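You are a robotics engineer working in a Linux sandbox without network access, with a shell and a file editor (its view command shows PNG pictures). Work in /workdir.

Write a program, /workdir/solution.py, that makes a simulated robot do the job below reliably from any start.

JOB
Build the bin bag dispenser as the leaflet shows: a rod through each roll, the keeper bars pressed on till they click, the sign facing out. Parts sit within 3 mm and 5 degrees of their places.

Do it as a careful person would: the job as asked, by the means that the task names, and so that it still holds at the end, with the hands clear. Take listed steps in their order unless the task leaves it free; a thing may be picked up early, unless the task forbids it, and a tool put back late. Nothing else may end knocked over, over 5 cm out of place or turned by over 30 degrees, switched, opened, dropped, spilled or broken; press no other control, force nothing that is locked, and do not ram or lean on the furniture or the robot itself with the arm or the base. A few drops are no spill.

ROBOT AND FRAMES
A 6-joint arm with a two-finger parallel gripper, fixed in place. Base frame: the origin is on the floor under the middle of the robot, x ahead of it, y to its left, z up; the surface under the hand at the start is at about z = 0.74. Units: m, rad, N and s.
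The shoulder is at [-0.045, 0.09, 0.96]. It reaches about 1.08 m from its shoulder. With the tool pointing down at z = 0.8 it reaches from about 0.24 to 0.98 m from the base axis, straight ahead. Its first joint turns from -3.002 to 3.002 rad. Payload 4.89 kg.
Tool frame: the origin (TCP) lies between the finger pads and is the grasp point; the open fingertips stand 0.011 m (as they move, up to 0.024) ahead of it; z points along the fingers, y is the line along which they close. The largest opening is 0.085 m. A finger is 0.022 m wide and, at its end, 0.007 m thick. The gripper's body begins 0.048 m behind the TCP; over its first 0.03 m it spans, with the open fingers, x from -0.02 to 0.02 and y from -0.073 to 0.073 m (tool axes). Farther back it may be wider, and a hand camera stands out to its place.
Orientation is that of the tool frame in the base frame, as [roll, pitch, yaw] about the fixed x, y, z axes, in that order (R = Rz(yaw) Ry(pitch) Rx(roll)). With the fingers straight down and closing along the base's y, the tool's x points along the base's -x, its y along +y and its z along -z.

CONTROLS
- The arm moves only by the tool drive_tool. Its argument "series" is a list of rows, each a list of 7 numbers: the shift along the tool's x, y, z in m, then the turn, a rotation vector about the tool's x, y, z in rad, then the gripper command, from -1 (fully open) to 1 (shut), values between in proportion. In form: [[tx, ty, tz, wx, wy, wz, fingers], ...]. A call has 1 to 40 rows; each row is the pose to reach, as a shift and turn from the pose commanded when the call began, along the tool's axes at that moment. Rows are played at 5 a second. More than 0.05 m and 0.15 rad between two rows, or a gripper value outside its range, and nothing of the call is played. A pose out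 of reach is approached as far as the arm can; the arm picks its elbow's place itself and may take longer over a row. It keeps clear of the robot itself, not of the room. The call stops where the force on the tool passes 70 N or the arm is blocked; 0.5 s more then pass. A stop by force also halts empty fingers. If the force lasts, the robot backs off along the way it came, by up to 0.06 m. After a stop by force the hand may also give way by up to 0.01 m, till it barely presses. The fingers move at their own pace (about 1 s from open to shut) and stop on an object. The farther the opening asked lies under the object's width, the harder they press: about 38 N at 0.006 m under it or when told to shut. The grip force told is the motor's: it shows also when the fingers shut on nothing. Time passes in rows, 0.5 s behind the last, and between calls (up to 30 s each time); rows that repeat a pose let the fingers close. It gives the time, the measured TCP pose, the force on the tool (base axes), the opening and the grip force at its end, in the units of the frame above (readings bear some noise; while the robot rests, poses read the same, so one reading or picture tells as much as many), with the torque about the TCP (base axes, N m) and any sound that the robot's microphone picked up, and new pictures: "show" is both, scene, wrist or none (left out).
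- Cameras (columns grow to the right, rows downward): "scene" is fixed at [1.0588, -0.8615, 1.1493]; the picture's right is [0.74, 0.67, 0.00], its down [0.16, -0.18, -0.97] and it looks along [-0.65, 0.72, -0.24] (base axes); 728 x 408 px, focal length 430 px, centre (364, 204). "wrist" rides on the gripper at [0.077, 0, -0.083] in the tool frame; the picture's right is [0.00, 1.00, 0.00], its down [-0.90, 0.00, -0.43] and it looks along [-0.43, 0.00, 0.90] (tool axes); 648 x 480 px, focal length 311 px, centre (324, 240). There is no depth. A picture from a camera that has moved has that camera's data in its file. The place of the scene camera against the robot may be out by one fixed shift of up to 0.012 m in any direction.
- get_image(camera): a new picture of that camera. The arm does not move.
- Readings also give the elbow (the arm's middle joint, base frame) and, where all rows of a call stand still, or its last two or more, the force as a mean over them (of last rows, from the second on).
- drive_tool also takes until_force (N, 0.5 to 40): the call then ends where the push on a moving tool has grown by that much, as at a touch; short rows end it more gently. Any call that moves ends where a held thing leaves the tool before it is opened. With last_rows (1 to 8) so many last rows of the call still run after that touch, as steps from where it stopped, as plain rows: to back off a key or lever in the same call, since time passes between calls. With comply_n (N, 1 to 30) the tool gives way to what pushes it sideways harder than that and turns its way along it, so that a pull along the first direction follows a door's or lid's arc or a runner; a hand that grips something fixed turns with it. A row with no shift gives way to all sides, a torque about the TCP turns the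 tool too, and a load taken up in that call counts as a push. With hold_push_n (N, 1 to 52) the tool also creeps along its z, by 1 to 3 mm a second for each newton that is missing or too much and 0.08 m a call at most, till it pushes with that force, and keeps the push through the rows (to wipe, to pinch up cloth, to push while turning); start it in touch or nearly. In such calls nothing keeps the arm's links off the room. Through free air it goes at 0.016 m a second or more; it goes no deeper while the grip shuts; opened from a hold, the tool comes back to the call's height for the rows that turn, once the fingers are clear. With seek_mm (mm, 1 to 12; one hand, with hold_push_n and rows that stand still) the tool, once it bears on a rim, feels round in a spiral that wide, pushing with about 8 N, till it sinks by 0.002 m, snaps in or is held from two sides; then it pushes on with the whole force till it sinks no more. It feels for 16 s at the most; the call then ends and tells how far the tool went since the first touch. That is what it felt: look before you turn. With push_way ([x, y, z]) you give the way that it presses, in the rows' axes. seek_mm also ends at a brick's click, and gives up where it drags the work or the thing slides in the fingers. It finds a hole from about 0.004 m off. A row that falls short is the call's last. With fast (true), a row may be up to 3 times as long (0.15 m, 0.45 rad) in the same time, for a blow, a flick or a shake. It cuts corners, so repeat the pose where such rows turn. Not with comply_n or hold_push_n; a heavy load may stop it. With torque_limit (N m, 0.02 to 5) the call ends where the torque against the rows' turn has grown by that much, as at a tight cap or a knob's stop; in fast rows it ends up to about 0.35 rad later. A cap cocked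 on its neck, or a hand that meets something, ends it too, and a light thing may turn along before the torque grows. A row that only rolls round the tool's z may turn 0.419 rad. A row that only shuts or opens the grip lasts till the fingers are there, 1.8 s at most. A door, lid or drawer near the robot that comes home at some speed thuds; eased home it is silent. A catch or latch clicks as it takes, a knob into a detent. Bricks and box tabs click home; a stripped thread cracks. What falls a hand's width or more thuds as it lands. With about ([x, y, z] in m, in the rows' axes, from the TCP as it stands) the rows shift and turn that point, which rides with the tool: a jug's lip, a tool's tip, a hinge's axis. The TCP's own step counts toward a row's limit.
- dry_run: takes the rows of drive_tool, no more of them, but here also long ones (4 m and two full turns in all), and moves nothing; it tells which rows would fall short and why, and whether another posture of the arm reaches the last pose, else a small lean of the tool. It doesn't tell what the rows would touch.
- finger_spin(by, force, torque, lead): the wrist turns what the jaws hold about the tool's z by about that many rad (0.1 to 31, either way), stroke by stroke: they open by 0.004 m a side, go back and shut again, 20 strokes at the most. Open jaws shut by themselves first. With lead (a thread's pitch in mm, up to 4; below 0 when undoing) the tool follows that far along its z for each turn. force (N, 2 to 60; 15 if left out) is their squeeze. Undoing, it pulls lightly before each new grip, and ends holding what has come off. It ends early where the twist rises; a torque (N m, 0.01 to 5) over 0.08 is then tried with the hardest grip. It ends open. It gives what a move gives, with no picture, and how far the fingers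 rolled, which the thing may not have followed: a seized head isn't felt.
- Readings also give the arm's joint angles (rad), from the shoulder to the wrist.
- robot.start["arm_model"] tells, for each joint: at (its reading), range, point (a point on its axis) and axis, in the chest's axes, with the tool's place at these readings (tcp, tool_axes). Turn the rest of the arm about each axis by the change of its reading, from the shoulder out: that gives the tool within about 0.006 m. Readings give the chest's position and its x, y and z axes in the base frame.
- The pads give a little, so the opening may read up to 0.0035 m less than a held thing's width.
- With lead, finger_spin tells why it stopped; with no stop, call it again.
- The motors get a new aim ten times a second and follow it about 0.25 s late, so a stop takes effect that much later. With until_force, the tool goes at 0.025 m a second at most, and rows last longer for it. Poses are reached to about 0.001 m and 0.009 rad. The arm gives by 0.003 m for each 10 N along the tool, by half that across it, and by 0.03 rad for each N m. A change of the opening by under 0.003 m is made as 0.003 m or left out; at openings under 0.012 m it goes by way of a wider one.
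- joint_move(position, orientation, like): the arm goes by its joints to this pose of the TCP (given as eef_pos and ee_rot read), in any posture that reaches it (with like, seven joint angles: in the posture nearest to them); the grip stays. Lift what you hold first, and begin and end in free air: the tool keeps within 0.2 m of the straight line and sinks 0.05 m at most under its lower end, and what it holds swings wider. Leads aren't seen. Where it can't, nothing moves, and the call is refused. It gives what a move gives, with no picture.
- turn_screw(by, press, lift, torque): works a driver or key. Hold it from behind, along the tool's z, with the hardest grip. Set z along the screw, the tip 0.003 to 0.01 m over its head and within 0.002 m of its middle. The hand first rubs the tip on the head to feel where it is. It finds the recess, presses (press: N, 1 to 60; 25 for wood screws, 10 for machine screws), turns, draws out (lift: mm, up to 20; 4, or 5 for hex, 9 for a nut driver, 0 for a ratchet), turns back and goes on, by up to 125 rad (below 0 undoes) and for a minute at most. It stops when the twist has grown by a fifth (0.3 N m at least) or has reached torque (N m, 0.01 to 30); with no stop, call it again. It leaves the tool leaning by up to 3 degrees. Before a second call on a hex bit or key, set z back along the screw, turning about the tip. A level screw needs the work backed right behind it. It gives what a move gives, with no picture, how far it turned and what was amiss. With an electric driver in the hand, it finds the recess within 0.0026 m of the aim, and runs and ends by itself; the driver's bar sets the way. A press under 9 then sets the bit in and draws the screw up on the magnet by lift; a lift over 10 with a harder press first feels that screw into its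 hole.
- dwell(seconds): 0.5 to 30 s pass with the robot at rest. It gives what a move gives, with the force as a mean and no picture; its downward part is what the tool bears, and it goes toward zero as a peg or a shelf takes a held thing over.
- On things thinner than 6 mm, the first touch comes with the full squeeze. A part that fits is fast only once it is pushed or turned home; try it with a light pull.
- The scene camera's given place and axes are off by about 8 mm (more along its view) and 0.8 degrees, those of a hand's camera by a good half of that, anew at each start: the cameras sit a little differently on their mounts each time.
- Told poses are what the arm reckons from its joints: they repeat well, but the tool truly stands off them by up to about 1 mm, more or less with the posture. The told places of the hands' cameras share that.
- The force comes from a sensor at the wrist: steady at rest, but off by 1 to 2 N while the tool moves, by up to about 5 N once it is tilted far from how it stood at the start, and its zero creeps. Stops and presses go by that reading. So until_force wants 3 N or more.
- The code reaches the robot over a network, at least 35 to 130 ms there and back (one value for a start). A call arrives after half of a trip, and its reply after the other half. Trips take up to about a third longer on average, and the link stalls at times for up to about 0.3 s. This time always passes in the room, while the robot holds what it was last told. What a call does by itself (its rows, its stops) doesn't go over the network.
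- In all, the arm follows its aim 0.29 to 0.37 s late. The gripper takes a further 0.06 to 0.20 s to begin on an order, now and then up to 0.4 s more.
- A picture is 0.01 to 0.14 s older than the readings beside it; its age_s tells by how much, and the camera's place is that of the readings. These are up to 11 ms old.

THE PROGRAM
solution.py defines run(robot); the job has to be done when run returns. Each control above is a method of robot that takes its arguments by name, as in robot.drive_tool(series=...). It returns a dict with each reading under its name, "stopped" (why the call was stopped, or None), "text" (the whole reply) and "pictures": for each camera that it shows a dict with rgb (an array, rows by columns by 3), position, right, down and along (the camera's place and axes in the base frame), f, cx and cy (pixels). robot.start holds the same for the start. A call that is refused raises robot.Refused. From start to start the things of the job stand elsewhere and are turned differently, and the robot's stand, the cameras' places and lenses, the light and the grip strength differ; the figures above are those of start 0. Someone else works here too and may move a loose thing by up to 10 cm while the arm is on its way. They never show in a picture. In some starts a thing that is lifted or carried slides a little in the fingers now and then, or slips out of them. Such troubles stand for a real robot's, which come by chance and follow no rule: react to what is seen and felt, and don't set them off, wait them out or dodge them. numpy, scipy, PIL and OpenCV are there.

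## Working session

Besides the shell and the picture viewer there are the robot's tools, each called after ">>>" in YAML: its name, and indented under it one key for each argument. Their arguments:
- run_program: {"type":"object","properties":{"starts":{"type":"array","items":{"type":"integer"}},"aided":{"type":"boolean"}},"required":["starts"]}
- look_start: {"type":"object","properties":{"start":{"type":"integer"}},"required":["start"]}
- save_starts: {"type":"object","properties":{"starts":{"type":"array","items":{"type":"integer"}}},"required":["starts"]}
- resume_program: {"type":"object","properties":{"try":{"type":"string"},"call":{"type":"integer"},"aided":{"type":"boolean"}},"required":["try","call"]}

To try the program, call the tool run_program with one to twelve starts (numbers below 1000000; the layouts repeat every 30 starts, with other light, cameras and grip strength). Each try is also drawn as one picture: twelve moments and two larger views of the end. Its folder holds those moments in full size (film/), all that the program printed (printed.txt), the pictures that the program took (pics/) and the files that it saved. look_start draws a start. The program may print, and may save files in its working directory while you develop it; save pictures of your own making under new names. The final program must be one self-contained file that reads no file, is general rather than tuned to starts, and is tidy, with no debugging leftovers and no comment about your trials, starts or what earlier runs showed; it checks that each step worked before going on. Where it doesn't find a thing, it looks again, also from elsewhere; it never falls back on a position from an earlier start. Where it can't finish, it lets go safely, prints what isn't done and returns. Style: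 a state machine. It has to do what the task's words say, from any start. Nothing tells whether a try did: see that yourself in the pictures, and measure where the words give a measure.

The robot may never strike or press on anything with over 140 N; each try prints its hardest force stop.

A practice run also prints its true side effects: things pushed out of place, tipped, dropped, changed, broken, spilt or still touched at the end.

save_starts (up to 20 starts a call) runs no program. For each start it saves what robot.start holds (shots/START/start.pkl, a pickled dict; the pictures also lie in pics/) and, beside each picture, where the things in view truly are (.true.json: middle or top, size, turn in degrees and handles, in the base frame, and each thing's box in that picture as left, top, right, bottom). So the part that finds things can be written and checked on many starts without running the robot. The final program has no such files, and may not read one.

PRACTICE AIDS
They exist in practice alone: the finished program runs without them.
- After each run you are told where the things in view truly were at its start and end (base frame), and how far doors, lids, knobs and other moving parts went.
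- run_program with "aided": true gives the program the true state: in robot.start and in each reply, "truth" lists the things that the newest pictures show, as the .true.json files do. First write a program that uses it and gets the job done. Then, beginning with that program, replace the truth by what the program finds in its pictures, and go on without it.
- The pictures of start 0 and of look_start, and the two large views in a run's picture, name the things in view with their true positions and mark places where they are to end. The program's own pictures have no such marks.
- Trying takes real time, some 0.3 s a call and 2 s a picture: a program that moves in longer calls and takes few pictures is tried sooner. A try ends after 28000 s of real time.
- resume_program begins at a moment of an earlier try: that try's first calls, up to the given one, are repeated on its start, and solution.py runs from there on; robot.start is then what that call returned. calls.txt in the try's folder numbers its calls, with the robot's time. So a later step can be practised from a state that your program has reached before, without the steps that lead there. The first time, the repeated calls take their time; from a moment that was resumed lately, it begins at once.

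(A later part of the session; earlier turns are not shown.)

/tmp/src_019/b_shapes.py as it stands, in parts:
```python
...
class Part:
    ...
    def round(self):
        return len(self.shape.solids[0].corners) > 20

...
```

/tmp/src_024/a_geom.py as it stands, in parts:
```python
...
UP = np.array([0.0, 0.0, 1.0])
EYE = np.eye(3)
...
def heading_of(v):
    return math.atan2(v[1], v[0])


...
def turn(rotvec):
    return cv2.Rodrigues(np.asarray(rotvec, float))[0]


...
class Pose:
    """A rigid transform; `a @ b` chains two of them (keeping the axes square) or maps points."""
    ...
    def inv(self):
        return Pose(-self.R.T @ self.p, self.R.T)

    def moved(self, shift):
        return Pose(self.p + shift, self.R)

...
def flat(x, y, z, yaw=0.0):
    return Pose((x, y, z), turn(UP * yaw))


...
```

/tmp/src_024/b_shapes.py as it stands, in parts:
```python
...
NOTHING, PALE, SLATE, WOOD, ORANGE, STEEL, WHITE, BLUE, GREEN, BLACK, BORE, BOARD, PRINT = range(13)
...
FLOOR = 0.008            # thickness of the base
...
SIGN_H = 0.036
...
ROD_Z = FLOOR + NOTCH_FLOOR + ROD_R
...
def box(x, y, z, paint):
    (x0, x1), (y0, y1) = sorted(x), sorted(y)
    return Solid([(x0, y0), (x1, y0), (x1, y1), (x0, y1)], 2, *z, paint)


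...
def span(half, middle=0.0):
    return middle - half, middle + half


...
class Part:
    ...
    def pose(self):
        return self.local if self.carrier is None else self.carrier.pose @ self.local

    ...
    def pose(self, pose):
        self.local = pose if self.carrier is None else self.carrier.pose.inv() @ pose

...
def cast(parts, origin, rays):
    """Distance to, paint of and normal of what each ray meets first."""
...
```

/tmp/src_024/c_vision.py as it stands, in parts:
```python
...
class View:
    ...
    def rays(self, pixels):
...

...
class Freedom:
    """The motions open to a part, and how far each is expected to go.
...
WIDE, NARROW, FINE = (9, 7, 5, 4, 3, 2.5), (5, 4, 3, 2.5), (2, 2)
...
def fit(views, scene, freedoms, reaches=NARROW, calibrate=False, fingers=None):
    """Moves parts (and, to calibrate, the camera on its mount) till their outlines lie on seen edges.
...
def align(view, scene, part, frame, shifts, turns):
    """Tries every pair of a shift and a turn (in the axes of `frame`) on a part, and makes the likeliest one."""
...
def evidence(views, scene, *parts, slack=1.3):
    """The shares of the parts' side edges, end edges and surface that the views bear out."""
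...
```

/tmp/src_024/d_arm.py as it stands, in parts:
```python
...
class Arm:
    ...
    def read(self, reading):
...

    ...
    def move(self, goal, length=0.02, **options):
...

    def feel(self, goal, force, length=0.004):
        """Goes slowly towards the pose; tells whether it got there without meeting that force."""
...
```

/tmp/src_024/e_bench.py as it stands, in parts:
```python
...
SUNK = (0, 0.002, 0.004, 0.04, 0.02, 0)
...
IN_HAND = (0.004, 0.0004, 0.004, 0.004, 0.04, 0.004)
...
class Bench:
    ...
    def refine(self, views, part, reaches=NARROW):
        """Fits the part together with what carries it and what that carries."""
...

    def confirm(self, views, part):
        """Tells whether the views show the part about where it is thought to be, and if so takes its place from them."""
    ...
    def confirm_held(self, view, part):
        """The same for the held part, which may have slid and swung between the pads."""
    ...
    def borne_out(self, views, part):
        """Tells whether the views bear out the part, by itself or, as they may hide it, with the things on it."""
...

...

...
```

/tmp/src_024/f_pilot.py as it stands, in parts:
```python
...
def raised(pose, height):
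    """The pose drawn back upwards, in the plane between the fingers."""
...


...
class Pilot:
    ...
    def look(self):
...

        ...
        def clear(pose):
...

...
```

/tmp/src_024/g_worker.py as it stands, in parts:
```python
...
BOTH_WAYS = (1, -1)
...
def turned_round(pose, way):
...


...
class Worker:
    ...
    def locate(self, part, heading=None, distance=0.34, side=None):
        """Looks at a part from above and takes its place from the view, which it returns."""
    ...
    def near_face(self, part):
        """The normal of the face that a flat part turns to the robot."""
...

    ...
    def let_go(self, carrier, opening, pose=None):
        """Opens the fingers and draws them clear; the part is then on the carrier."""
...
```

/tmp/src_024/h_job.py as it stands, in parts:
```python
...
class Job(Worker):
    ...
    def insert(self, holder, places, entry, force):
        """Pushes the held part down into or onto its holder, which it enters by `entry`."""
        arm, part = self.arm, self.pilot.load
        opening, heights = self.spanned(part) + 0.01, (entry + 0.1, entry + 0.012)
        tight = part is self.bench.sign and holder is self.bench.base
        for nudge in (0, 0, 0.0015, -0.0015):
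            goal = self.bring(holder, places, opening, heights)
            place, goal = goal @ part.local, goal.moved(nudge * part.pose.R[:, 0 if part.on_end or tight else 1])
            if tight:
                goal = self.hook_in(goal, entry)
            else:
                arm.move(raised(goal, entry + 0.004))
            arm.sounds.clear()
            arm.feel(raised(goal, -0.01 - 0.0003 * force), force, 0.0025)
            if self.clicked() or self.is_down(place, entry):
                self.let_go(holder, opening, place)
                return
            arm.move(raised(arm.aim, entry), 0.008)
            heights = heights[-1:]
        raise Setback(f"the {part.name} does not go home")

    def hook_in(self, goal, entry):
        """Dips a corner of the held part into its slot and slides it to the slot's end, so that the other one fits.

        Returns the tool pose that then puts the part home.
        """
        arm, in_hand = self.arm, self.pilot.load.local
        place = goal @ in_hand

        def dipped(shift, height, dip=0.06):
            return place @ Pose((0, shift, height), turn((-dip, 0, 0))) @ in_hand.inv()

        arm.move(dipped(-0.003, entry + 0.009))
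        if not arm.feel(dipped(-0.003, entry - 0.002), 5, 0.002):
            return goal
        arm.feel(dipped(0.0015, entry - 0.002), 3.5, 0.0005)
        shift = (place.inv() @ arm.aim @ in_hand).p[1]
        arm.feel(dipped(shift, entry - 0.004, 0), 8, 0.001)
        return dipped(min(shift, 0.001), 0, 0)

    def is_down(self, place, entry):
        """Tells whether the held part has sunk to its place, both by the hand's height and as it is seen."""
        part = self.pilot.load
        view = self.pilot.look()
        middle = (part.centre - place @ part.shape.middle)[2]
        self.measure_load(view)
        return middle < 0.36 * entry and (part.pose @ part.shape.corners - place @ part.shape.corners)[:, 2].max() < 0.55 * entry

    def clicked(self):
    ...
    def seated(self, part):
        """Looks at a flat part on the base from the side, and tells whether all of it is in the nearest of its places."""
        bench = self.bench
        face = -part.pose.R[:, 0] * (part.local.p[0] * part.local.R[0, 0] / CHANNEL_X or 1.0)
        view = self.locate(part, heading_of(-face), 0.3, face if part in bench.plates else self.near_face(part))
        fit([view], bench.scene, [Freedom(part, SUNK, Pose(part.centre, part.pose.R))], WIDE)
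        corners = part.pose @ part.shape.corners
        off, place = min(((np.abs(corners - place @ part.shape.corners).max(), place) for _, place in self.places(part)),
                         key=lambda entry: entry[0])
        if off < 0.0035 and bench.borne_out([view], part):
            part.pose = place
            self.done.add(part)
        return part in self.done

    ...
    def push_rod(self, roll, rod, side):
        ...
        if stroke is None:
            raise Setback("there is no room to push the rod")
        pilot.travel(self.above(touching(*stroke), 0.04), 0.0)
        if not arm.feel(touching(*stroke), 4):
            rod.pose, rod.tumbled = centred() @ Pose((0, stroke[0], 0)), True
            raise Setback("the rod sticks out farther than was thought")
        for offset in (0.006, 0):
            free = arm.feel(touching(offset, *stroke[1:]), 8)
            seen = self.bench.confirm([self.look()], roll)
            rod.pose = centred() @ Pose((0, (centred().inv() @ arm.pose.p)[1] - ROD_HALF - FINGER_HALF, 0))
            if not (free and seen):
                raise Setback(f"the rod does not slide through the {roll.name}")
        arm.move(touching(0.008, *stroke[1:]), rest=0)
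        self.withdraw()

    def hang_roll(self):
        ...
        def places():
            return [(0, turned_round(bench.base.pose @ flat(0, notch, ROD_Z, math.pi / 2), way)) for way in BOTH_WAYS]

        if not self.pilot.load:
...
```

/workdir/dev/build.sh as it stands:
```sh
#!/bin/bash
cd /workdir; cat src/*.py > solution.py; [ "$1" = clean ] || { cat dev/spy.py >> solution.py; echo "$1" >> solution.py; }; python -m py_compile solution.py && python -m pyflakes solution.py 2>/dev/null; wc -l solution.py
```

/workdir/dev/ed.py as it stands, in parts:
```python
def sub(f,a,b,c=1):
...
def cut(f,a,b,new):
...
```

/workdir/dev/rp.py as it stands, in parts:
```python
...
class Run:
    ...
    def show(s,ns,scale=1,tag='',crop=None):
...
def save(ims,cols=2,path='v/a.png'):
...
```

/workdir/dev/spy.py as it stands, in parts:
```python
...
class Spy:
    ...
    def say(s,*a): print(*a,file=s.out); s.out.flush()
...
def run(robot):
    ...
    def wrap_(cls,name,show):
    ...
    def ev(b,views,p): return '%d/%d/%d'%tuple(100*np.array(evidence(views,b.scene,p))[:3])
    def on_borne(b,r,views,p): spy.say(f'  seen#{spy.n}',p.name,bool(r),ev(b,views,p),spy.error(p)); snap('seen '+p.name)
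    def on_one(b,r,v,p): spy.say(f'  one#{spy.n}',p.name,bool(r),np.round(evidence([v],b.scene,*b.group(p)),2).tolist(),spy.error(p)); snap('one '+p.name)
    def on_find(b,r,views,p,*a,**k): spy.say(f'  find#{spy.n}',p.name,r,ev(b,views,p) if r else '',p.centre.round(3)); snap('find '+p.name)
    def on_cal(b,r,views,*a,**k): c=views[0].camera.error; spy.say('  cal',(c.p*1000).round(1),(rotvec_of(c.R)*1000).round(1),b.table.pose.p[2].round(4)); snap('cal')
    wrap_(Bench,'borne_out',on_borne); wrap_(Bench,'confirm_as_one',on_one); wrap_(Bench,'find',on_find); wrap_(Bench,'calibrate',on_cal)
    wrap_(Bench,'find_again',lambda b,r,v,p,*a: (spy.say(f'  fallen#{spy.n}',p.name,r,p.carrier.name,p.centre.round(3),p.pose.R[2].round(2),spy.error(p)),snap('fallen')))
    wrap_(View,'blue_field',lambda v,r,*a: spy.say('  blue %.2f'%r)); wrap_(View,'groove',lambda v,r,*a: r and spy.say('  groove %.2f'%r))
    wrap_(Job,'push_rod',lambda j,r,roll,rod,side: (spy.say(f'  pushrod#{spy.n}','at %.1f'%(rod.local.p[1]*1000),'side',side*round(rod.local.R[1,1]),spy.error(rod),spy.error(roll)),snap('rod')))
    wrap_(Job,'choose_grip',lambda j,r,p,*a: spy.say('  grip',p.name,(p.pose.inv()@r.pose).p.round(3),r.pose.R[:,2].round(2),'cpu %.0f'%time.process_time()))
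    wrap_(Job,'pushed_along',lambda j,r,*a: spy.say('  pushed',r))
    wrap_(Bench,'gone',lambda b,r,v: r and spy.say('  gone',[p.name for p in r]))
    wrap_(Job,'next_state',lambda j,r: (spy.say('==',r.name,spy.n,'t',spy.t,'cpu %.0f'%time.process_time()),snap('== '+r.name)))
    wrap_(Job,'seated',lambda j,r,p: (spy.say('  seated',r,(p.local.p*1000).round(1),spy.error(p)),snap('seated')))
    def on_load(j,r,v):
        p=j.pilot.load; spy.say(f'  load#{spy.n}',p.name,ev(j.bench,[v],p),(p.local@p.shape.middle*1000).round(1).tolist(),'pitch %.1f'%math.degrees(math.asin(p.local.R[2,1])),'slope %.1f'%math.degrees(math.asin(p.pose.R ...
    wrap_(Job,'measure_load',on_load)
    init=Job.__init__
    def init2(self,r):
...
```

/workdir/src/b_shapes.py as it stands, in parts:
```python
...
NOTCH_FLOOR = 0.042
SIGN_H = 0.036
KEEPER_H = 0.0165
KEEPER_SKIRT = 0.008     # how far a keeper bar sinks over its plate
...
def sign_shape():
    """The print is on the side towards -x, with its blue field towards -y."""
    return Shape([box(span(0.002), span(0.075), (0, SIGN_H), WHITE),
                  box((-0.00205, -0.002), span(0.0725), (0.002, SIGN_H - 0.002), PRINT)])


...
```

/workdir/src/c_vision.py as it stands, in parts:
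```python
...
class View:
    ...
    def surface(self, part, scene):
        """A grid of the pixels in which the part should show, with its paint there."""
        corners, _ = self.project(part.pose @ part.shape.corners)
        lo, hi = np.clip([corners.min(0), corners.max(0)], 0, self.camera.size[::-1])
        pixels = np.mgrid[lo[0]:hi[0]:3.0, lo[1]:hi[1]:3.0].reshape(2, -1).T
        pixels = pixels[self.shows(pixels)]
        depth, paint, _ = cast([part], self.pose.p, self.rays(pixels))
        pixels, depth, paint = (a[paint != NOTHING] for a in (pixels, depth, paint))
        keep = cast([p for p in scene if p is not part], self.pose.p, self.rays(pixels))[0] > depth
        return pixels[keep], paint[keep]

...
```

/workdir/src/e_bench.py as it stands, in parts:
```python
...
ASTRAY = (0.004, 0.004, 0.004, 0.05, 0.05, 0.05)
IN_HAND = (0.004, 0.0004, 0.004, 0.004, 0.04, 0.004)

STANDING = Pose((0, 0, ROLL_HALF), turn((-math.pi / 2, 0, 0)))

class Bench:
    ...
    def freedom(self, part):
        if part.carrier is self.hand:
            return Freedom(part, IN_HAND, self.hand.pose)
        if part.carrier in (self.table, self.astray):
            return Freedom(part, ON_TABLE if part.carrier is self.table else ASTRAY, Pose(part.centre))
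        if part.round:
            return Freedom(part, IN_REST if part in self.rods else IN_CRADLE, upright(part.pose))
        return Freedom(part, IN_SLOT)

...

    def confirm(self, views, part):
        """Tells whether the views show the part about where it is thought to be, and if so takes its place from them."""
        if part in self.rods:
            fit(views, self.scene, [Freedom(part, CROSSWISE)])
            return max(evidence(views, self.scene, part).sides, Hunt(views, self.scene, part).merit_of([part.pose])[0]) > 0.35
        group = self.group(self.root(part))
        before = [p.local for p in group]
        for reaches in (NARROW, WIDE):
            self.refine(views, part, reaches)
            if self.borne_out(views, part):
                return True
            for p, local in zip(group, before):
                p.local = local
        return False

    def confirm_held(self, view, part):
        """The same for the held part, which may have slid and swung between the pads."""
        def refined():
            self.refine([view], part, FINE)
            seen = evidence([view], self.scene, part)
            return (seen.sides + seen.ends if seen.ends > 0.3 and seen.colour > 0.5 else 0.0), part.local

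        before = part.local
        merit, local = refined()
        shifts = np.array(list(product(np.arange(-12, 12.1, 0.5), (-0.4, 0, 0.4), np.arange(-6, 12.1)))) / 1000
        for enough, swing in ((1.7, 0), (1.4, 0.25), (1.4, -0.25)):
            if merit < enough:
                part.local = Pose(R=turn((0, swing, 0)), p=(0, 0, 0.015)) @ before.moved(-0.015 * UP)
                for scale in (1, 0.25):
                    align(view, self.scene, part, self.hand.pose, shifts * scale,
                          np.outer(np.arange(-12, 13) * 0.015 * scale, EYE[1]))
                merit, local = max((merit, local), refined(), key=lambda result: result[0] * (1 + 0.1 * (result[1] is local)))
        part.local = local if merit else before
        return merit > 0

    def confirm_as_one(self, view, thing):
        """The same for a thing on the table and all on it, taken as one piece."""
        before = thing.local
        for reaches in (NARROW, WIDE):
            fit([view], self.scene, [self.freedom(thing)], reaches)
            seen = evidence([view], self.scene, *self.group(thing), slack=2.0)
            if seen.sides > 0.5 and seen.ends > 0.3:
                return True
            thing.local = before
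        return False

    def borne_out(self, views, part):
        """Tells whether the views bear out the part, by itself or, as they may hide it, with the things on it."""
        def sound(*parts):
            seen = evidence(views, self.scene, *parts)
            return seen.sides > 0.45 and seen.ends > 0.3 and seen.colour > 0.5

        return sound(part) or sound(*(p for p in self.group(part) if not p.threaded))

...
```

```bash
cd /workdir; python dev/rp.py 24_8 468 470 263 261 2>&1 | tail -1; python dev/rp.py 24_8 468 470; ALL=1 dev/lg 24_16 375 470 | cut -c1-140
```

```text
KeyError: 'pictures'
    .375 t=797.7 5r  [0.4214, 0.388, 0.8241] F[-1.6, -0.1, -1.0] o=0.0041
  load#376 sign 84/100/94 [-2.7, 0.4, 32.5] pitch -2.5 slope -0.2 err [-0.2, 1.1, 0.0] tilt 3
  one#376 base True [0.47, 0.6, 0.86] err [0.6, -0.1, 0.7] tilt 0
    .377 t=800.1 3r  [0.4213, 0.3877, 0.8181] F[-1.2, -0.4, -0.8] o=0.0041
    .378 t=802.0 6r 5 [0.4211, 0.3879, 0.807] F[-1.2, 0.0, -0.2] o=0.0041
    .379 t=804.6 10r 3.5 [0.4182, 0.3908, 0.8071] F[-2.1, -0.6, -0.8] o=0.0041
    .380 t=806.2 4r 8 [0.4201, 0.3892, 0.8059] F[-1.3, -0.4, 0.5] o=0.0041
    .381 t=807.6 8r 12 [0.4199, 0.3897, 0.8042] F[-0.8, 0.2, 0.7] o=0.0041 TOUCH 4
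  load#382 sign 91/100/97 [-2.3, 0.5, 28.5] pitch -2.4 slope -0.3 err [-0.6, 0.8, 4.5] tilt 4
    .383 t=809.2 4r  [0.42, 0.3896, 0.8145] F[-1.9, 0.7, -1.2] o=0.0041
    .384 t=810.5 3r  [0.4203, 0.3879, 0.8173] F[-1.4, 0.0, 0.4] o=0.0041
  load#385 sign 100/100/93 [-2.4, 0.5, 26.6] pitch -2.3 slope -0.3 err [-0.4, 0.8, 6.3] tilt 4
  one#385 base True [0.78, 0.51, 0.86] err [1.7, 0.6, 0.7] tilt 0
    .386 t=812.9 3r  [0.4216, 0.3886, 0.8126] F[-3.4, -1.8, 0.1] o=0.0041
    .387 t=815.0 6r 5 [0.4209, 0.3882, 0.8041] F[-1.9, 0.6, 0.6] o=0.0041 TOUCH 6
    .388 t=816.3 10r 12 [0.4211, 0.3884, 0.8041] F[-1.7, 0.8, 0.9] o=0.0041 TOUCH 4
  load#389 sign 100/100/94 [-1.4, 0.7, 23.3] pitch -2.1 slope -3.6 err [-0.3, -1.1, 9.6] tilt 4
    .390 t=817.9 4r  [0.4217, 0.3887, 0.8136] F[-2.2, -0.6, -0.8] o=0.0041
    .391 t=819.2 3r  [0.421, 0.3893, 0.8115] F[-1.5, 0.1, -0.7] o=0.0041
  load#392 sign 95/100/95 [-1.2, 0.7, 22.3] pitch -1.7 slope 0.1 err [-0.8, -1.0, 10.8] tilt 1
  one#392 base True [0.79, 0.57, 0.86] err [1.6, 0.9, 0.7] tilt 0
    .393 t=821.5 3r  [0.4221, 0.3906, 0.8092] F[-3.8, -1.6, 2.7] o=0.0043
    .394 t=822.6 6r 5 [0.4222, 0.3903, 0.8081] F[-2.2, -1.3, 0.4] o=0.0043 TOUCH 3
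    .395 t=824.1 14r 12 [0.4221, 0.3903, 0.808] F[-2.7, -0.8, 0.2] o=0.0043 TOUCH 4
  load#396 sign 100/50/95 [-0.6, 0.9, 19.1] pitch -0.1 slope -4.3 err [-0.1, -2.4, 13.7] tilt 2
    .397 t=826.1 4r  [0.4232, 0.3905, 0.8176] F[-1.8, 0.1, -0.7] o=0.0041
!! there is no room to put the sign down
    .398 t=827.4 3r  [0.4231, 0.3894, 0.8482] F[-1.1, 0.1, -0.6] o=0.0041
    .399 t=828.9 4r  [0.4231, 0.3894, 0.8778] F[-1.1, -0.8, -1.7] o=0.0041
== SIGN 400 t 828.9 cpu 173
!! there is no room to put the sign down
    .401 t=830.3 3r  [0.4237, 0.3894, 0.9076] F[-1.3, -0.4, -1.3] o=0.0041
    .402 t=831.8 4r  [0.4234, 0.3894, 0.9374] F[-1.3, 0.6, -1.2] o=0.0041
    .403 t=836.9 21r  [0.698, 0.2899, 0.8345] F[-1.5, -0.1, -0.2] o=0.0041
    .404 t=839.3 14r 5 [0.6987, 0.2897, 0.8104] F[-1.4, 0.0, 0.2] o=0.0041 TOUCH 9
    .405 t=841.0 1r  [0.6986, 0.2898, 0.8104] F[-1.6, 0.0, -0.4] o=0.014
    .406 t=842.3 3r  [0.6978, 0.2896, 0.8405] F[-1.0, -0.3, 0.1] o=0.014
    .407 t=843.8 4r  [0.6977, 0.2906, 0.8702] F[-1.4, 0.3, -1.0] o=0.014
    .408 t=848.4 19r  [0.6574, 0.3719, 1.0632] F[-1.8, -0.7, -0.6] o=0.0853
    .410 t=852.0 14r  [0.6128, 0.2537, 1.0622] F[-0.8, 0.3, -1.5] o=0.0853
    .412 t=855.6 14r  [0.7285, 0.2013, 1.062] F[-0.1, 1.5, -0.1] o=0.0853
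    .414 t=863.7 36r  [0.7305, 0.3012, 1.0624] F[-1.1, -0.4, 0.8] o=0.0853
  fallen#415 sign True plate rack [0.699 0.289 0.765] [0. 0. 1.] err [0.7, -0.0, 0.7] tilt 0
== SIGN 415 t 863.7 cpu 179
    .416 t=873.3 17r  [0.6525, 0.336, 0.9701] F[-1.8, -0.5, -0.3] o=0.0853
  seen#417 plate rack True 100/100/98 err [1.1, 0.7, 0.7] tilt 0
  seen#417 sign True 100/100/69 err [0.4, -0.2, 0.6] tilt 0
  blue 0.24
    .418 t=877.3 14r  [0.6965, 0.2911, 0.8566] F[-1.5, 0.0, -0.2] o=0.02
  one#419 plate rack True [0.61, 0.91, 0.97] err [1.6, 0.2, 0.7] tilt 0
    .420 t=879.0 4r  [0.6976, 0.2904, 0.8272] F[-0.7, 0.1, -0.9] o=0.02
    .421 t=881.3 8r 7 [0.6977, 0.2897, 0.7969] F[-1.2, 1.3, -1.1] o=0.02
    .422 t=882.5 1r  [0.6977, 0.2898, 0.797] F[-1.0, 1.3, -1.0] o=0.0041
    .423 t=883.9 3r  [0.6979, 0.2906, 0.8276] F[-1.0, 0.5, -0.6] o=0.0041
    .424 t=885.3 4r  [0.6977, 0.2907, 0.8568] F[-1.2, 0.1, -1.1] o=0.0041
  load#425 sign 69/100/93 [-2.6, -0.2, 34.4] pitch -0.8 slope 0.6 err [0.9, 0.7, -1.9] tilt 0
    .426 t=891.0 21r  [0.4213, 0.3885, 0.9111] F[-1.1, -0.2, -0.3] o=0.0041
  load#427 sign 88/100/94 [-1.2, 0.4, 32.6] pitch -0.0 slope -0.9 err [0.4, -0.6, 0.1] tilt 1
  one#427 base True [0.62, 0.41, 0.87] err [1.1, 0.8, 0.7] tilt 0
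    .428 t=894.3 5r  [0.4213, 0.3888, 0.8215] F[-1.1, 0.2, -0.7] o=0.0041
  load#429 sign 95/100/96 [-1.3, 0.4, 30.8] pitch 0.7 slope -0.7 err [-0.1, -0.6, 2.2] tilt 0
  one#429 base True [0.71, 0.57, 0.86] err [2.1, 0.9, 0.7] tilt 0
    .430 t=896.6 3r  [0.4225, 0.3884, 0.8165] F[-0.6, 0.4, -0.2] o=0.0041
    .431 t=898.6 6r 5 [0.4227, 0.3888, 0.8089] F[-1.8, 0.2, 1.6] o=0.0041 TOUCH 6
    .432 t=900.1 11r 12 [0.4225, 0.3887, 0.8087] F[-2.1, -0.1, 0.2] o=0.0041 TOUCH 4
  load#433 sign 100/50/95 [-1.1, 0.5, 28.4] pitch -0.6 slope -1.9 err [-0.5, -1.5, 3.9] tilt 1
    .434 t=902.1 4r  [0.4216, 0.3888, 0.8184] F[-1.7, 0.8, -0.8] o=0.0041
    .435 t=903.4 3r  [0.4214, 0.389, 0.8177] F[-1.4, -0.5, -1.1] o=0.0041
  load#436 sign 95/100/95 [-1.4, 0.4, 26.8] pitch -1.9 slope 1.6 err [-0.2, -0.8, 5.6] tilt 2
  one#436 base True [0.73, 0.63, 0.86] err [1.7, 0.9, 0.7] tilt 0
    .437 t=906.1 3r  [0.421, 0.3896, 0.8125] F[-1.1, 0.1, -1.1] o=0.0041
    .438 t=907.8 6r 5 [0.421, 0.3895, 0.8056] F[-1.5, 0.0, -0.3] o=0.0041 TOUCH 6
    .439 t=909.2 11r 12 [0.4202, 0.3891, 0.8034] F[-2.1, -0.2, 0.4] o=0.0041 TOUCH 4
  load#440 sign 90/100/90 [-0.8, 0.6, 23.3] pitch -1.7 slope -2.7 err [-0.2, -1.5, 8.7] tilt 4
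    .441 t=910.9 4r  [0.4216, 0.3894, 0.8136] F[-1.4, 0.1, -1.3] o=0.0041
    .442 t=912.2 3r  [0.4215, 0.39, 0.8125] F[-0.9, 0.3, 0.5] o=0.0041
  load#443 sign 100/100/92 [-0.5, 0.7, 22.6] pitch -1.2 slope 0.1 err [-0.2, -1.7, 9.3] tilt 1
  one#443 base True [0.39, 0.61, 0.86] err [2.0, 0.8, 0.7] tilt 0
    .444 t=914.5 3r  [0.4219, 0.3907, 0.8094] F[-1.4, -0.9, 3.1] o=0.0041
    .445 t=915.7 6r 5 [0.4223, 0.3908, 0.8081] F[-0.6, 0.0, 0.0] o=0.0041 TOUCH 3
    .446 t=917.0 13r 12 [0.4223, 0.3908, 0.808] F[-0.6, -0.2, 0.6] o=0.0041 TOUCH 4
  load#447 sign 100/100/95 [-1.2, 0.7, 22.4] pitch -2.1 slope -1.6 err [-1.1, -1.4, 9.4] tilt 1
    .448 t=918.6 4r  [0.4226, 0.3898, 0.818] F[-1.6, -0.2, -1.0] o=0.0041
    .449 t=920.0 3r  [0.4208, 0.3897, 0.8111] F[-1.1, 0.6, -0.3] o=0.0041
  load#450 sign 100/100/95 [-1.3, 0.6, 22.4] pitch -2.0 slope 0.7 err [0.2, -1.4, 9.4] tilt 2
  one#450 base True [0.43, 0.55, 0.85] err [1.6, 0.5, 0.7] tilt 0
    .451 t=922.2 3r  [0.42, 0.3878, 0.8079] F[-1.5, 0.3, -0.7] o=0.0041
    .452 t=923.6 6r 5 [0.4201, 0.3882, 0.8051] F[-0.8, -0.3, -0.8] o=0.0041 TOUCH 4
    .453 t=925.2 12r 12 [0.4206, 0.3884, 0.8026] F[-1.0, -0.4, 0.7] o=0.0041 TOUCH 5
  load#454 sign 100/100/92 [-0.7, 0.6, 21.6] pitch -1.5 slope -2.8 err [-0.5, -0.7, 9.8] tilt 4
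    .455 t=926.8 4r  [0.42, 0.3875, 0.8124] F[-1.3, 0.1, -0.4] o=0.0041
!! the sign does not go home
    .456 t=928.1 3r  [0.4204, 0.3873, 0.8431] F[-1.6, -0.1, -0.6] o=0.0041
    .457 t=929.6 4r  [0.4203, 0.3875, 0.8724] F[-1.6, 0.4, -1.2] o=0.0041
== SIGN 458 t 929.6 cpu 187
    .459 t=931.0 3r  [0.4216, 0.3887, 0.8993] F[-1.3, -0.3, -0.4] o=0.0041
  load#460 sign 95/100/95 [-0.8, 0.6, 24.0] pitch -2.1 slope 0.8 err [-0.3, -1.4, 7.3] tilt 1
  one#460 base True [0.54, 0.44, 0.86] err [1.7, 1.1, 0.7] tilt 0
    .461 t=934.0 5r  [0.4215, 0.3903, 0.8128] F[-0.2, 0.0, 0.3] o=0.0041
  load#462 sign 95/100/93 [-0.8, 0.5, 24.9] pitch -2.0 slope 0.3 err [-0.7, -0.6, 6.7] tilt 1
  one#462 base True [0.47, 0.54, 0.85] err [1.3, 0.3, 0.7] tilt 0
    .463 t=936.2 3r  [0.4204, 0.3893, 0.8108] F[-1.5, -0.8, -0.9] o=0.0041
    .464 t=938.3 6r 5 [0.4207, 0.3886, 0.8026] F[-1.8, -0.9, -0.2] o=0.0041 TOUCH 6
    .465 t=939.6 10r 12 [0.4208, 0.3889, 0.8029] F[-2.5, -0.9, 1.1] o=0.0041 TOUCH 4
  load#466 sign 100/100/90 [-1.0, 0.6, 22.4] pitch -1.8 slope -2.9 err [-0.6, -1.3, 9.4] tilt 4
    .467 t=941.2 4r  [0.4208, 0.3889, 0.8126] F[-0.8, 0.4, -0.1] o=0.0041
    .468 t=942.5 3r  [0.4209, 0.3898, 0.8114] F[-1.5, 0.0, 0.1] o=0.0041
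  load#469 sign 95/100/90 [-0.9, 0.6, 21.8] pitch -1.6 slope 0.6 err [-0.2, -1.5, 9.4] tilt 1
  one#469 base True [0.43, 0.56, 0.85] err [1.6, 0.5, 0.7] tilt 0
    .470 t=945.1 3r  [0.4209, 0.3885, 0.8068] F[-3.0, -0.8, -0.4] o=0.0041
```

```bash
cd /workdir; ALL=1 dev/lg 24_16 364 377 | cut -c1-140; cat > /tmp/t1.py <<'E'
exec(open('dev/rp.py').read())
ims=[]
r=Run('24_8'); ims+=r.show([468,470],1,'seen')
r=Run('24_16'); ims+=r.show([376,382,385,396],1,'load')
save(ims,2)
E
python /tmp/t1.py
```

```text
    .365 t=780.1 14r  [0.6968, 0.2918, 0.8567] F[-1.6, 0.0, 0.2] o=0.02
  one#366 plate rack True [0.77, 0.89, 0.95] err [1.1, 0.1, 0.7] tilt 0
    .367 t=781.9 4r  [0.6979, 0.2909, 0.827] F[-0.7, -0.2, -0.5] o=0.02
    .368 t=784.1 8r 7 [0.6981, 0.2897, 0.7975] F[-1.0, 0.3, -0.4] o=0.02
    .369 t=785.4 1r  [0.6981, 0.2897, 0.7975] F[-0.8, 0.2, -0.2] o=0.0041
    .370 t=786.7 3r  [0.6983, 0.2909, 0.8268] F[-0.8, 0.7, -1.4] o=0.0041
    .371 t=788.2 4r  [0.6974, 0.2917, 0.8575] F[-1.2, 0.2, -0.6] o=0.0041
  load#372 sign 73/100/93 [-2.7, -0.3, 36.1] pitch -1.1 slope 0.9 err [1.1, 0.8, -2.6] tilt 0
    .373 t=794.4 24r  [0.4208, 0.3873, 0.9128] F[-1.2, 0.4, -0.2] o=0.0041
  load#374 sign 87/100/94 [-2.7, 0.4, 35.2] pitch -2.4 slope 1.3 err [-0.3, 1.1, -1.5] tilt 1
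  one#374 base True [0.56, 0.54, 0.87] err [0.7, 0.4, 0.7] tilt 0
    .375 t=797.7 5r  [0.4214, 0.388, 0.8241] F[-1.6, -0.1, -1.0] o=0.0041
  load#376 sign 84/100/94 [-2.7, 0.4, 32.5] pitch -2.5 slope -0.2 err [-0.2, 1.1, 0.0] tilt 3
  one#376 base True [0.47, 0.6, 0.86] err [0.6, -0.1, 0.7] tilt 0
    .377 t=800.1 3r  [0.4213, 0.3877, 0.8181] F[-1.2, -0.4, -0.8] o=0.0041
```

View /workdir/v/a.png

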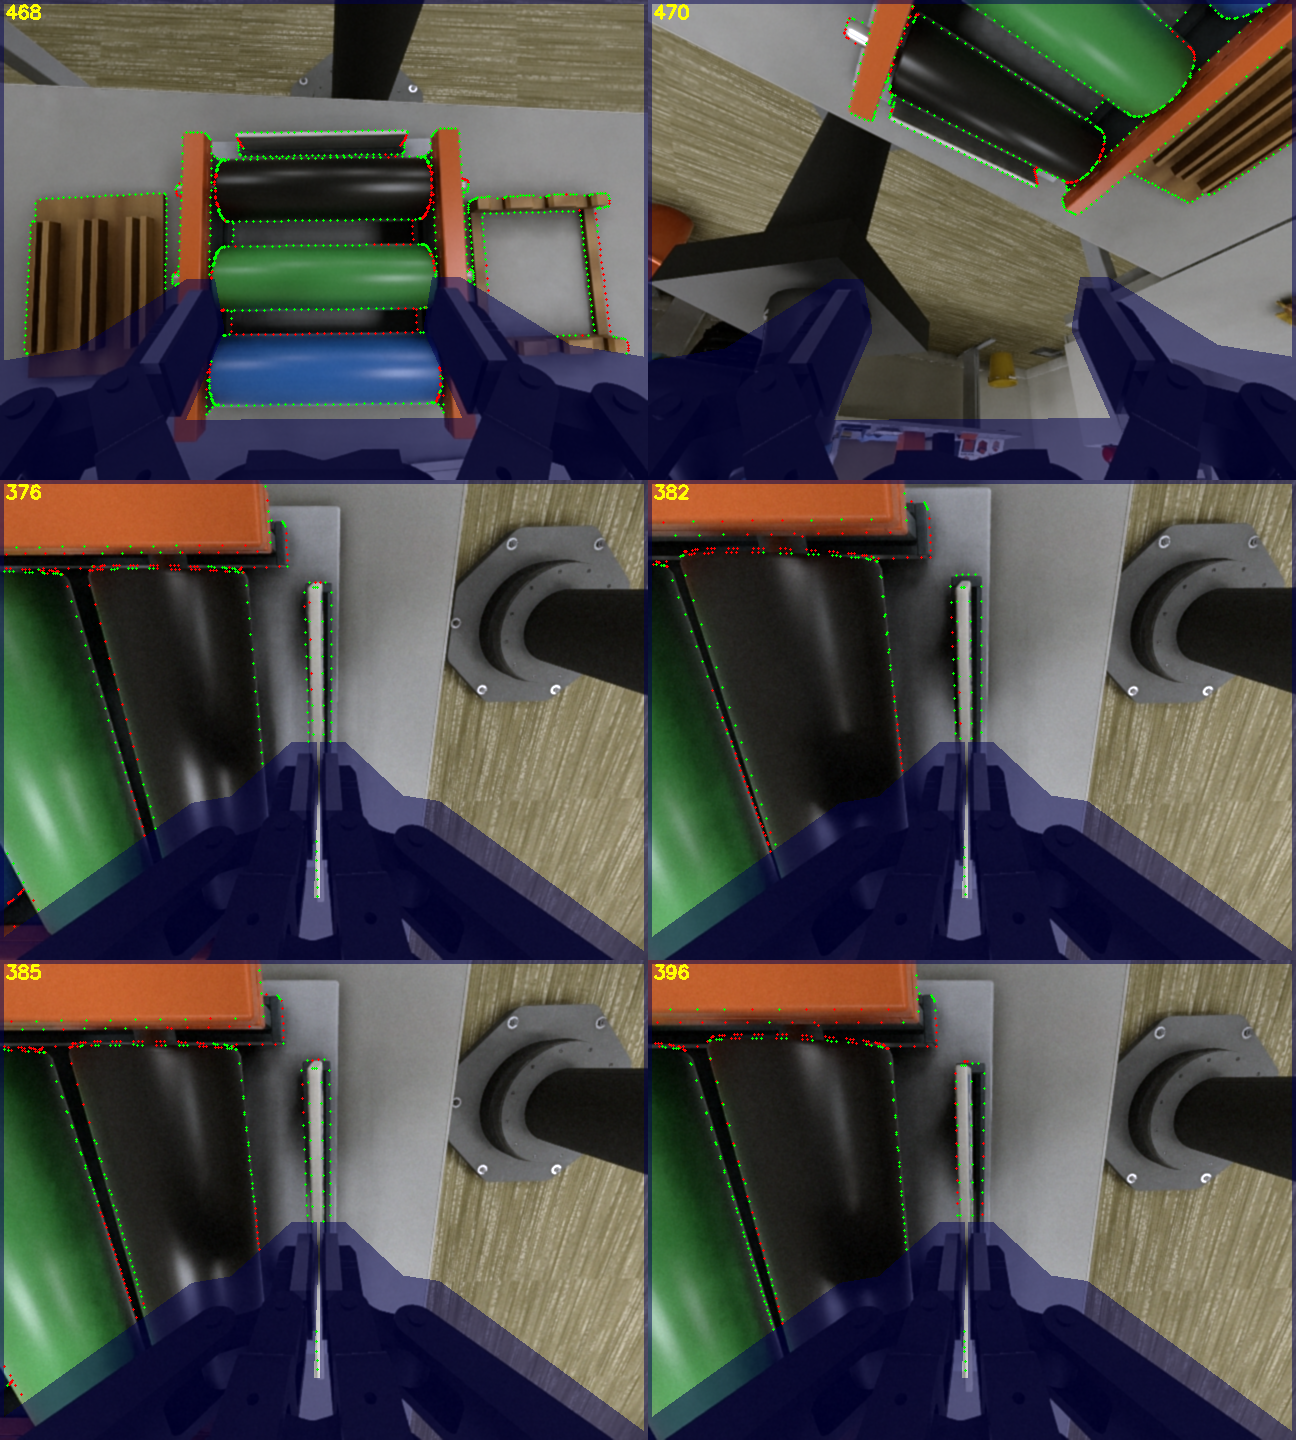

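```bash
cd /workdir; grep -n "askew" -B14 -A22 runs/024_start8/log.txt | cut -c1-150 | sed 's/STOP stopped in row \([0-9]*\).*/TOUCH \1/'; grep -n FINGER_HALF src/*.py
```

```text
369-    .298 t=677.7 14r  [0.4714, 0.3699, 1.0366] F[0.6, 0.3, 0.0] o=0.0851
370-  seen#299 base True 89/65/95 err [0.4, -0.4, -0.7] tilt 0
371-  seen#299 green roll True 94/56/99 err [0.1, -0.3, -1.2] tilt 90
372-== LAY 299 t 677.7 cpu 200
373-    .300 t=681.9 12r  [0.2259, 0.6098, 1.1271] F[0.6, 0.2, 0.5] o=0.0851
374-  seen#301 black roll True 100/100/82 err [-0.6, 0.7, 0.6] tilt 0
375-  grip black roll [-0.001 -0.055  0.005] [ 0.   -0.75 -0.66] cpu 202
376-    .302 t=685.3 8r  [0.2043, 0.5554, 0.936] F[2.5, 1.7, 2.6] o=0.0703
377-  one#303 black roll True [0.75, 0.87, 0.78] err [-0.8, 0.7, 0.8] tilt 0
378-    .304 t=687.1 4r  [0.2042, 0.5551, 0.9062] F[2.2, 1.9, 2.3] o=0.0703
379-    .305 t=689.5 8r 7 [0.2044, 0.5552, 0.8757] F[2.8, 1.8, 2.2] o=0.0703
380-    .306 t=691.6 1r  [0.2044, 0.5553, 0.8759] F[3.1, 1.6, 2.0] o=0.0508
381-    .307 t=692.9 3r  [0.2042, 0.5554, 0.9058] F[1.9, 2.5, -0.1] o=0.0504
382-    .308 t=694.6 4r  [0.2042, 0.5552, 0.9361] F[2.5, 1.8, -0.3] o=0.0504
383:!! the black roll sits askew in the fingers
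384-    .311 t=713.1 3r  [0.2047, 0.5546, 0.9266] F[2.2, 2.3, 0.7] o=0.0504
385-    .312 t=715.2 14r 5 [0.2044, 0.5546, 0.9044] F[2.2, 1.9, 2.0] o=0.0504 TOUCH 8
386-    .313 t=716.6 1r  [0.2044, 0.5546, 0.9044] F[2.3, 2.2, 1.8] o=0.0619
387-    .314 t=717.9 3r  [0.2041, 0.5547, 0.9345] F[2.4, 1.6, 2.2] o=0.0619
388-    .315 t=719.4 4r  [0.2042, 0.5546, 0.9639] F[2.0, 1.8, 0.9] o=0.0619
389-    .316 t=723.8 18r  [0.1173, 0.577, 1.1201] F[1.5, 0.1, 0.4] o=0.0847
390-    .318 t=727.5 14r  [0.1744, 0.4748, 1.1199] F[0.2, -0.9, -0.2] o=0.0847
391-    .320 t=731.2 14r  [0.2874, 0.5125, 1.12] F[-1.1, -0.5, -0.3] o=0.0847
392-    .322 t=739.3 36r  [0.2333, 0.6262, 1.1205] F[1.9, 0.4, 0.8] o=0.0847
393-  find#323 black roll True 87/98/79 [0.202 0.546 0.821]
394-  fallen#323 black roll True table [0.202 0.546 0.821] [-0. -1.  0.] err [-0.3, 0.7, 0.4] tilt 0
395-== LAY 323 t 739.3 cpu 225
396-    .324 t=751.2 24r  [0.2234, 0.6059, 1.1272] F[0.6, 0.5, 0.0] o=0.0847
397-  seen#325 black roll True 100/100/82 err [-0.1, 0.7, 0.5] tilt 0
398-  grip black roll [-0.    -0.055  0.005] [ 0.   -0.75 -0.66] cpu 227
399-    .326 t=754.6 8r  [0.2014, 0.5518, 0.9364] F[2.5, 2.0, 2.6] o=0.07
400-  one#327 black roll True [0.75, 0.91, 0.79] err [-0.4, 0.7, 0.9] tilt 0
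401-    .328 t=756.4 4r  [0.201, 0.5526, 0.9058] F[1.9, 1.6, 2.0] o=0.07
402-    .329 t=758.7 8r 7 [0.2015, 0.5527, 0.8761] F[2.2, 2.1, 2.1] o=0.07
403-    .330 t=760.9 1r  [0.2016, 0.5528, 0.8763] F[2.3, 2.3, 2.3] o=0.0504
404-    .331 t=762.2 3r  [0.2014, 0.5528, 0.9055] F[2.7, 1.8, -0.2] o=0.0504
405-    .332 t=763.8 4r  [0.2016, 0.5524, 0.9355] F[3.2, 2.1, 0.0] o=0.0504
src/a_geom.py:91:FINGER_HALF = 0.011      # half the width of a finger
src/h_job.py:522:            return straddle(centred(), ROD_HALF + FINGER_HALF + offset, 0.01, 0, way, 0, tilt)
src/h_job.py:540:            rod.pose = centred() @ Pose((0, (centred().inv() @ arm.pose.p)[1] - ROD_HALF - FINGER_HALF, 0))
```

```bash
cd /workdir; cat dev/ed.py; cat > /tmp/e1.py <<'E'
exec(open('dev/ed.py').read())
sub('a','FINGER_HALF = 0.011      # half the width of a finger','FINGER_HALF = 0.0105     # half the width of a finger, near its tip')
sub('b','SIGN_H = 0.036\n','SIGN_H, SIGN_HALF = 0.036, 0.075\n')
sub('b','box(span(0.002), span(0.075), (0, SIGN_H), WHITE)','box(span(0.002), span(SIGN_HALF), (0, SIGN_H), WHITE)')
sub('c','''        depth, paint, _ = cast([part], self.pose.p, self.rays(pixels))
        pixels, depth, paint = (a[paint != NOTHING] for a in (pixels, depth, paint))
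''','''        depth, paint, normal = cast([part], self.pose.p, self.rays(pixels))
        paint[(paint == WHITE) & (normal[:, 2] < 0.5)] = STEEL       # in the shade it may be any grey
        pixels, depth, paint = (a[paint != NOTHING] for a in (pixels, depth, paint))
''')
sub('e','IN_HAND = (0.004, 0.0004, 0.004, 0.004, 0.04, 0.004)\n','IN_HAND = (0.004, 0.0004, 0.004, 0.004, 0.04, 0.004)\nEDGE_ON = (0.0004, 0, 0.004, 0, 0.004, 0.004)\n')
sub('e','''            return Freedom(part, IN_HAND, self.hand.pose)
''','''            return Freedom(part, EDGE_ON) if part is self.sign else Freedom(part, IN_HAND, self.hand.pose)
''')
sub('e','def confirm(self, views, part):','def confirm(self, views, part, slack=1.3):')
sub('e','''            if self.borne_out(views, part):
''','''            if self.borne_out(views, part, slack):
''')
sub('e','def borne_out(self, views, part):','def borne_out(self, views, part, slack=1.3):')
sub('e','seen = evidence(views, self.scene, *parts)\n','seen = evidence(views, self.scene, *parts, slack=slack)\n')
cut('e','    def confirm_held','    def confirm_as_one','''    def confirm_held(self, view, part):
        """The same for the held part, which may have slid and swung between the pads.

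        Of the sign the camera sees only one corner, and so only how far it has slid down.
        """
        def refined():
            self.refine([view], part, FINE)
            seen = evidence([view], self.scene, part)
            return (seen.sides + seen.ends if seen.ends > 0.3 and seen.colour > 0.5 else 0.0), part.local

        before = part.local
        merit, local = refined()
        if part is self.sign:
            shifts, turns, swings = np.outer(np.arange(-12, 6, 0.5), before.R[:, 2]) / 1000, np.zeros((1, 3)), (0,)
        else:
            shifts = np.array(list(product(np.arange(-12, 12.1, 0.5), (-0.4, 0, 0.4), np.arange(-6, 12.1)))) / 1000
            turns, swings = np.outer(np.arange(-12, 13) * 0.015, EYE[1]), (0, 0.25, -0.25)
        for swing in swings:
            if merit < (1.4 if swing else 1.7):
                part.local = Pose(0.015 * UP, turn((0, swing, 0))) @ before.moved(-0.015 * UP)
                for scale in (1, 0.25):
                    align(view, self.scene, part, self.hand.pose, shifts * scale, turns * scale)
                merit, local = max((1.1 * merit, local), refined(), key=lambda result: result[0])
        part.local = local if merit else before
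        return merit > 0

''')
cut('h','            place, goal = goal @ part.local','            arm.move(raised(arm.aim, entry), 0.008)','''            place, goal = goal @ part.local, goal.moved(nudge * part.pose.R[:, 0 if part.on_end or tight else 1])
            if not tight:
                arm.move(raised(goal, entry + 0.004))
            if not tight or self.hook_in(goal @ part.local, entry):
                arm.sounds.clear()
                arm.feel(raised(place @ part.local.inv() if tight else goal, -0.01 - 0.0003 * force), force, 0.0025)
                if self.clicked() or self.is_down(place, entry):
                    self.let_go(holder, opening, place)
                    return
''')
sub('h','arm.move(raised(arm.aim, entry), 0.008)','arm.move(raised(arm.aim, entry + 0.003), 0.008)')
cut('h','    def hook_in','    def is_down','''    def hook_in(self, place, entry):
        """Dips a corner of the held sign into its slot, feels for the floor and the slot's end, and lowers the rest.

        Tells whether both were felt, and then takes from them how the sign sits in the fingers.
        """
        arm, sign = self.arm, self.bench.sign
        side = -math.copysign(1, sign.local.R[0, 1])
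        corner = Pose((0, side * SIGN_HALF, 0))

        def dipped(inset, height, dip=0.12):
            return place @ corner @ Pose((0, -side * inset, height), turn((-side * dip, 0, 0))) @ (sign.local @ corner).inv()

        def reached():
            return ((place @ corner).inv() @ arm.aim @ sign.local @ corner).p * (1, -side, 1)

        arm.move(dipped(0.005, entry + 0.005))
        if arm.feel(dipped(0.005, -0.006), 4, 0.002) or (floor := reached()[2]) > 0.6 * entry:
            return False
        arm.move(dipped(0.005, floor + 0.002), rest=0)
        if arm.feel(dipped(-0.005, floor + 0.002), 3.5, 0.0008):
            return False
        end = reached()[1] - 0.0006
        arm.feel(dipped(end, floor + 0.002, 0), 8, 0.0015)
        sign.local = dipped(end, floor, 0).inv() @ place
        return True

''')
cut('h','        face = -part.pose.R[:, 0] * (part','        corners = part.pose @ part.shape.corners\n        off','''        face = self.near_face(part) if part in bench.plates else -part.pose.R[:, 0]
        view, before = self.locate(part, heading_of(-face), 0.3, face), part.local
        fit([view], bench.scene, [Freedom(part, SUNK, Pose(part.centre, part.pose.R))], WIDE)
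        if part.local.p[2] < FLOOR - 0.001:
            part.local = before
''')
sub('h','seen = self.bench.confirm([self.look()], roll)','seen = self.bench.confirm([self.look()], roll, slack=3.0)')
sub('h','''            return [(0, turned_round(bench.base.pose @ flat(0, notch, ROD_Z, math.pi / 2), way)) for way in BOTH_WAYS]
''','''            middle, lead = bench.base.pose @ flat(0, notch, ROD_Z, math.pi / 2), Pose((0, -rod.local.p[1] / 2, 0))
            return [(0, turned_round(middle, way) @ lead) for way in BOTH_WAYS]
''')
sub('dev/spy.py','def on_borne(b,r,views,p):','def on_borne(b,r,views,p,*a):')
sub('dev/spy.py',"    wrap_(Job,'pushed_along'","    wrap_(Job,'hook_in',lambda j,r,*a: spy.say('  hook',r,(j.bench.sign.local@j.bench.sign.shape.middle*1000).round(1)))\n    wrap_(Job,'pushed_along'")
E
python /tmp/e1.py; dev/build.sh; sed -n '/def insert/,/def hook_in/p' src/h_job.py
```

```text
def sub(f,a,b,c=1):
    f={'a':'src/a_geom.py','b':'src/b_shapes.py','c':'src/c_vision.py','d':'src/d_arm.py','e':'src/e_bench.py','f':'src/f_pilot.py','g':'src/g_worker.py','h':'src/h_job.py'}.get(f,f)
    s=open(f).read(); assert s.count(a)>=1,(f,a); open(f,'w').write(s.replace(a,b) if c==0 else s.replace(a,b,c))
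def cut(f,a,b,new):
    f={'a':'src/a_geom.py','b':'src/b_shapes.py','c':'src/c_vision.py','d':'src/d_arm.py','e':'src/e_bench.py','f':'src/f_pilot.py','g':'src/g_worker.py','h':'src/h_job.py'}.get(f,f)
    s=open(f).read(); i=s.index(a); k=s.index(b,i+1) if b else len(s); open(f,'w').write(s[:i]+new+s[k:])
2417 solution.py
    def insert(self, holder, places, entry, force):
        """Pushes the held part down into or onto its holder, which it enters by `entry`."""
        arm, part = self.arm, self.pilot.load
        opening, heights = self.spanned(part) + 0.01, (entry + 0.1, entry + 0.012)
        tight = part is self.bench.sign and holder is self.bench.base
        for nudge in (0, 0, 0.0015, -0.0015):
            goal = self.bring(holder, places, opening, heights)
            place, goal = goal @ part.local, goal.moved(nudge * part.pose.R[:, 0 if part.on_end or tight else 1])
            if not tight:
                arm.move(raised(goal, entry + 0.004))
            if not tight or self.hook_in(goal @ part.local, entry):
                arm.sounds.clear()
                arm.feel(raised(place @ part.local.inv() if tight else goal, -0.01 - 0.0003 * force), force, 0.0025)
                if self.clicked() or self.is_down(place, entry):
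                    self.let_go(holder, opening, place)
                    return
            arm.move(raised(arm.aim, entry + 0.003), 0.008)
            heights = heights[-1:]
        raise Setback(f"the {part.name} does not go home")

    def hook_in(self, place, entry):
```

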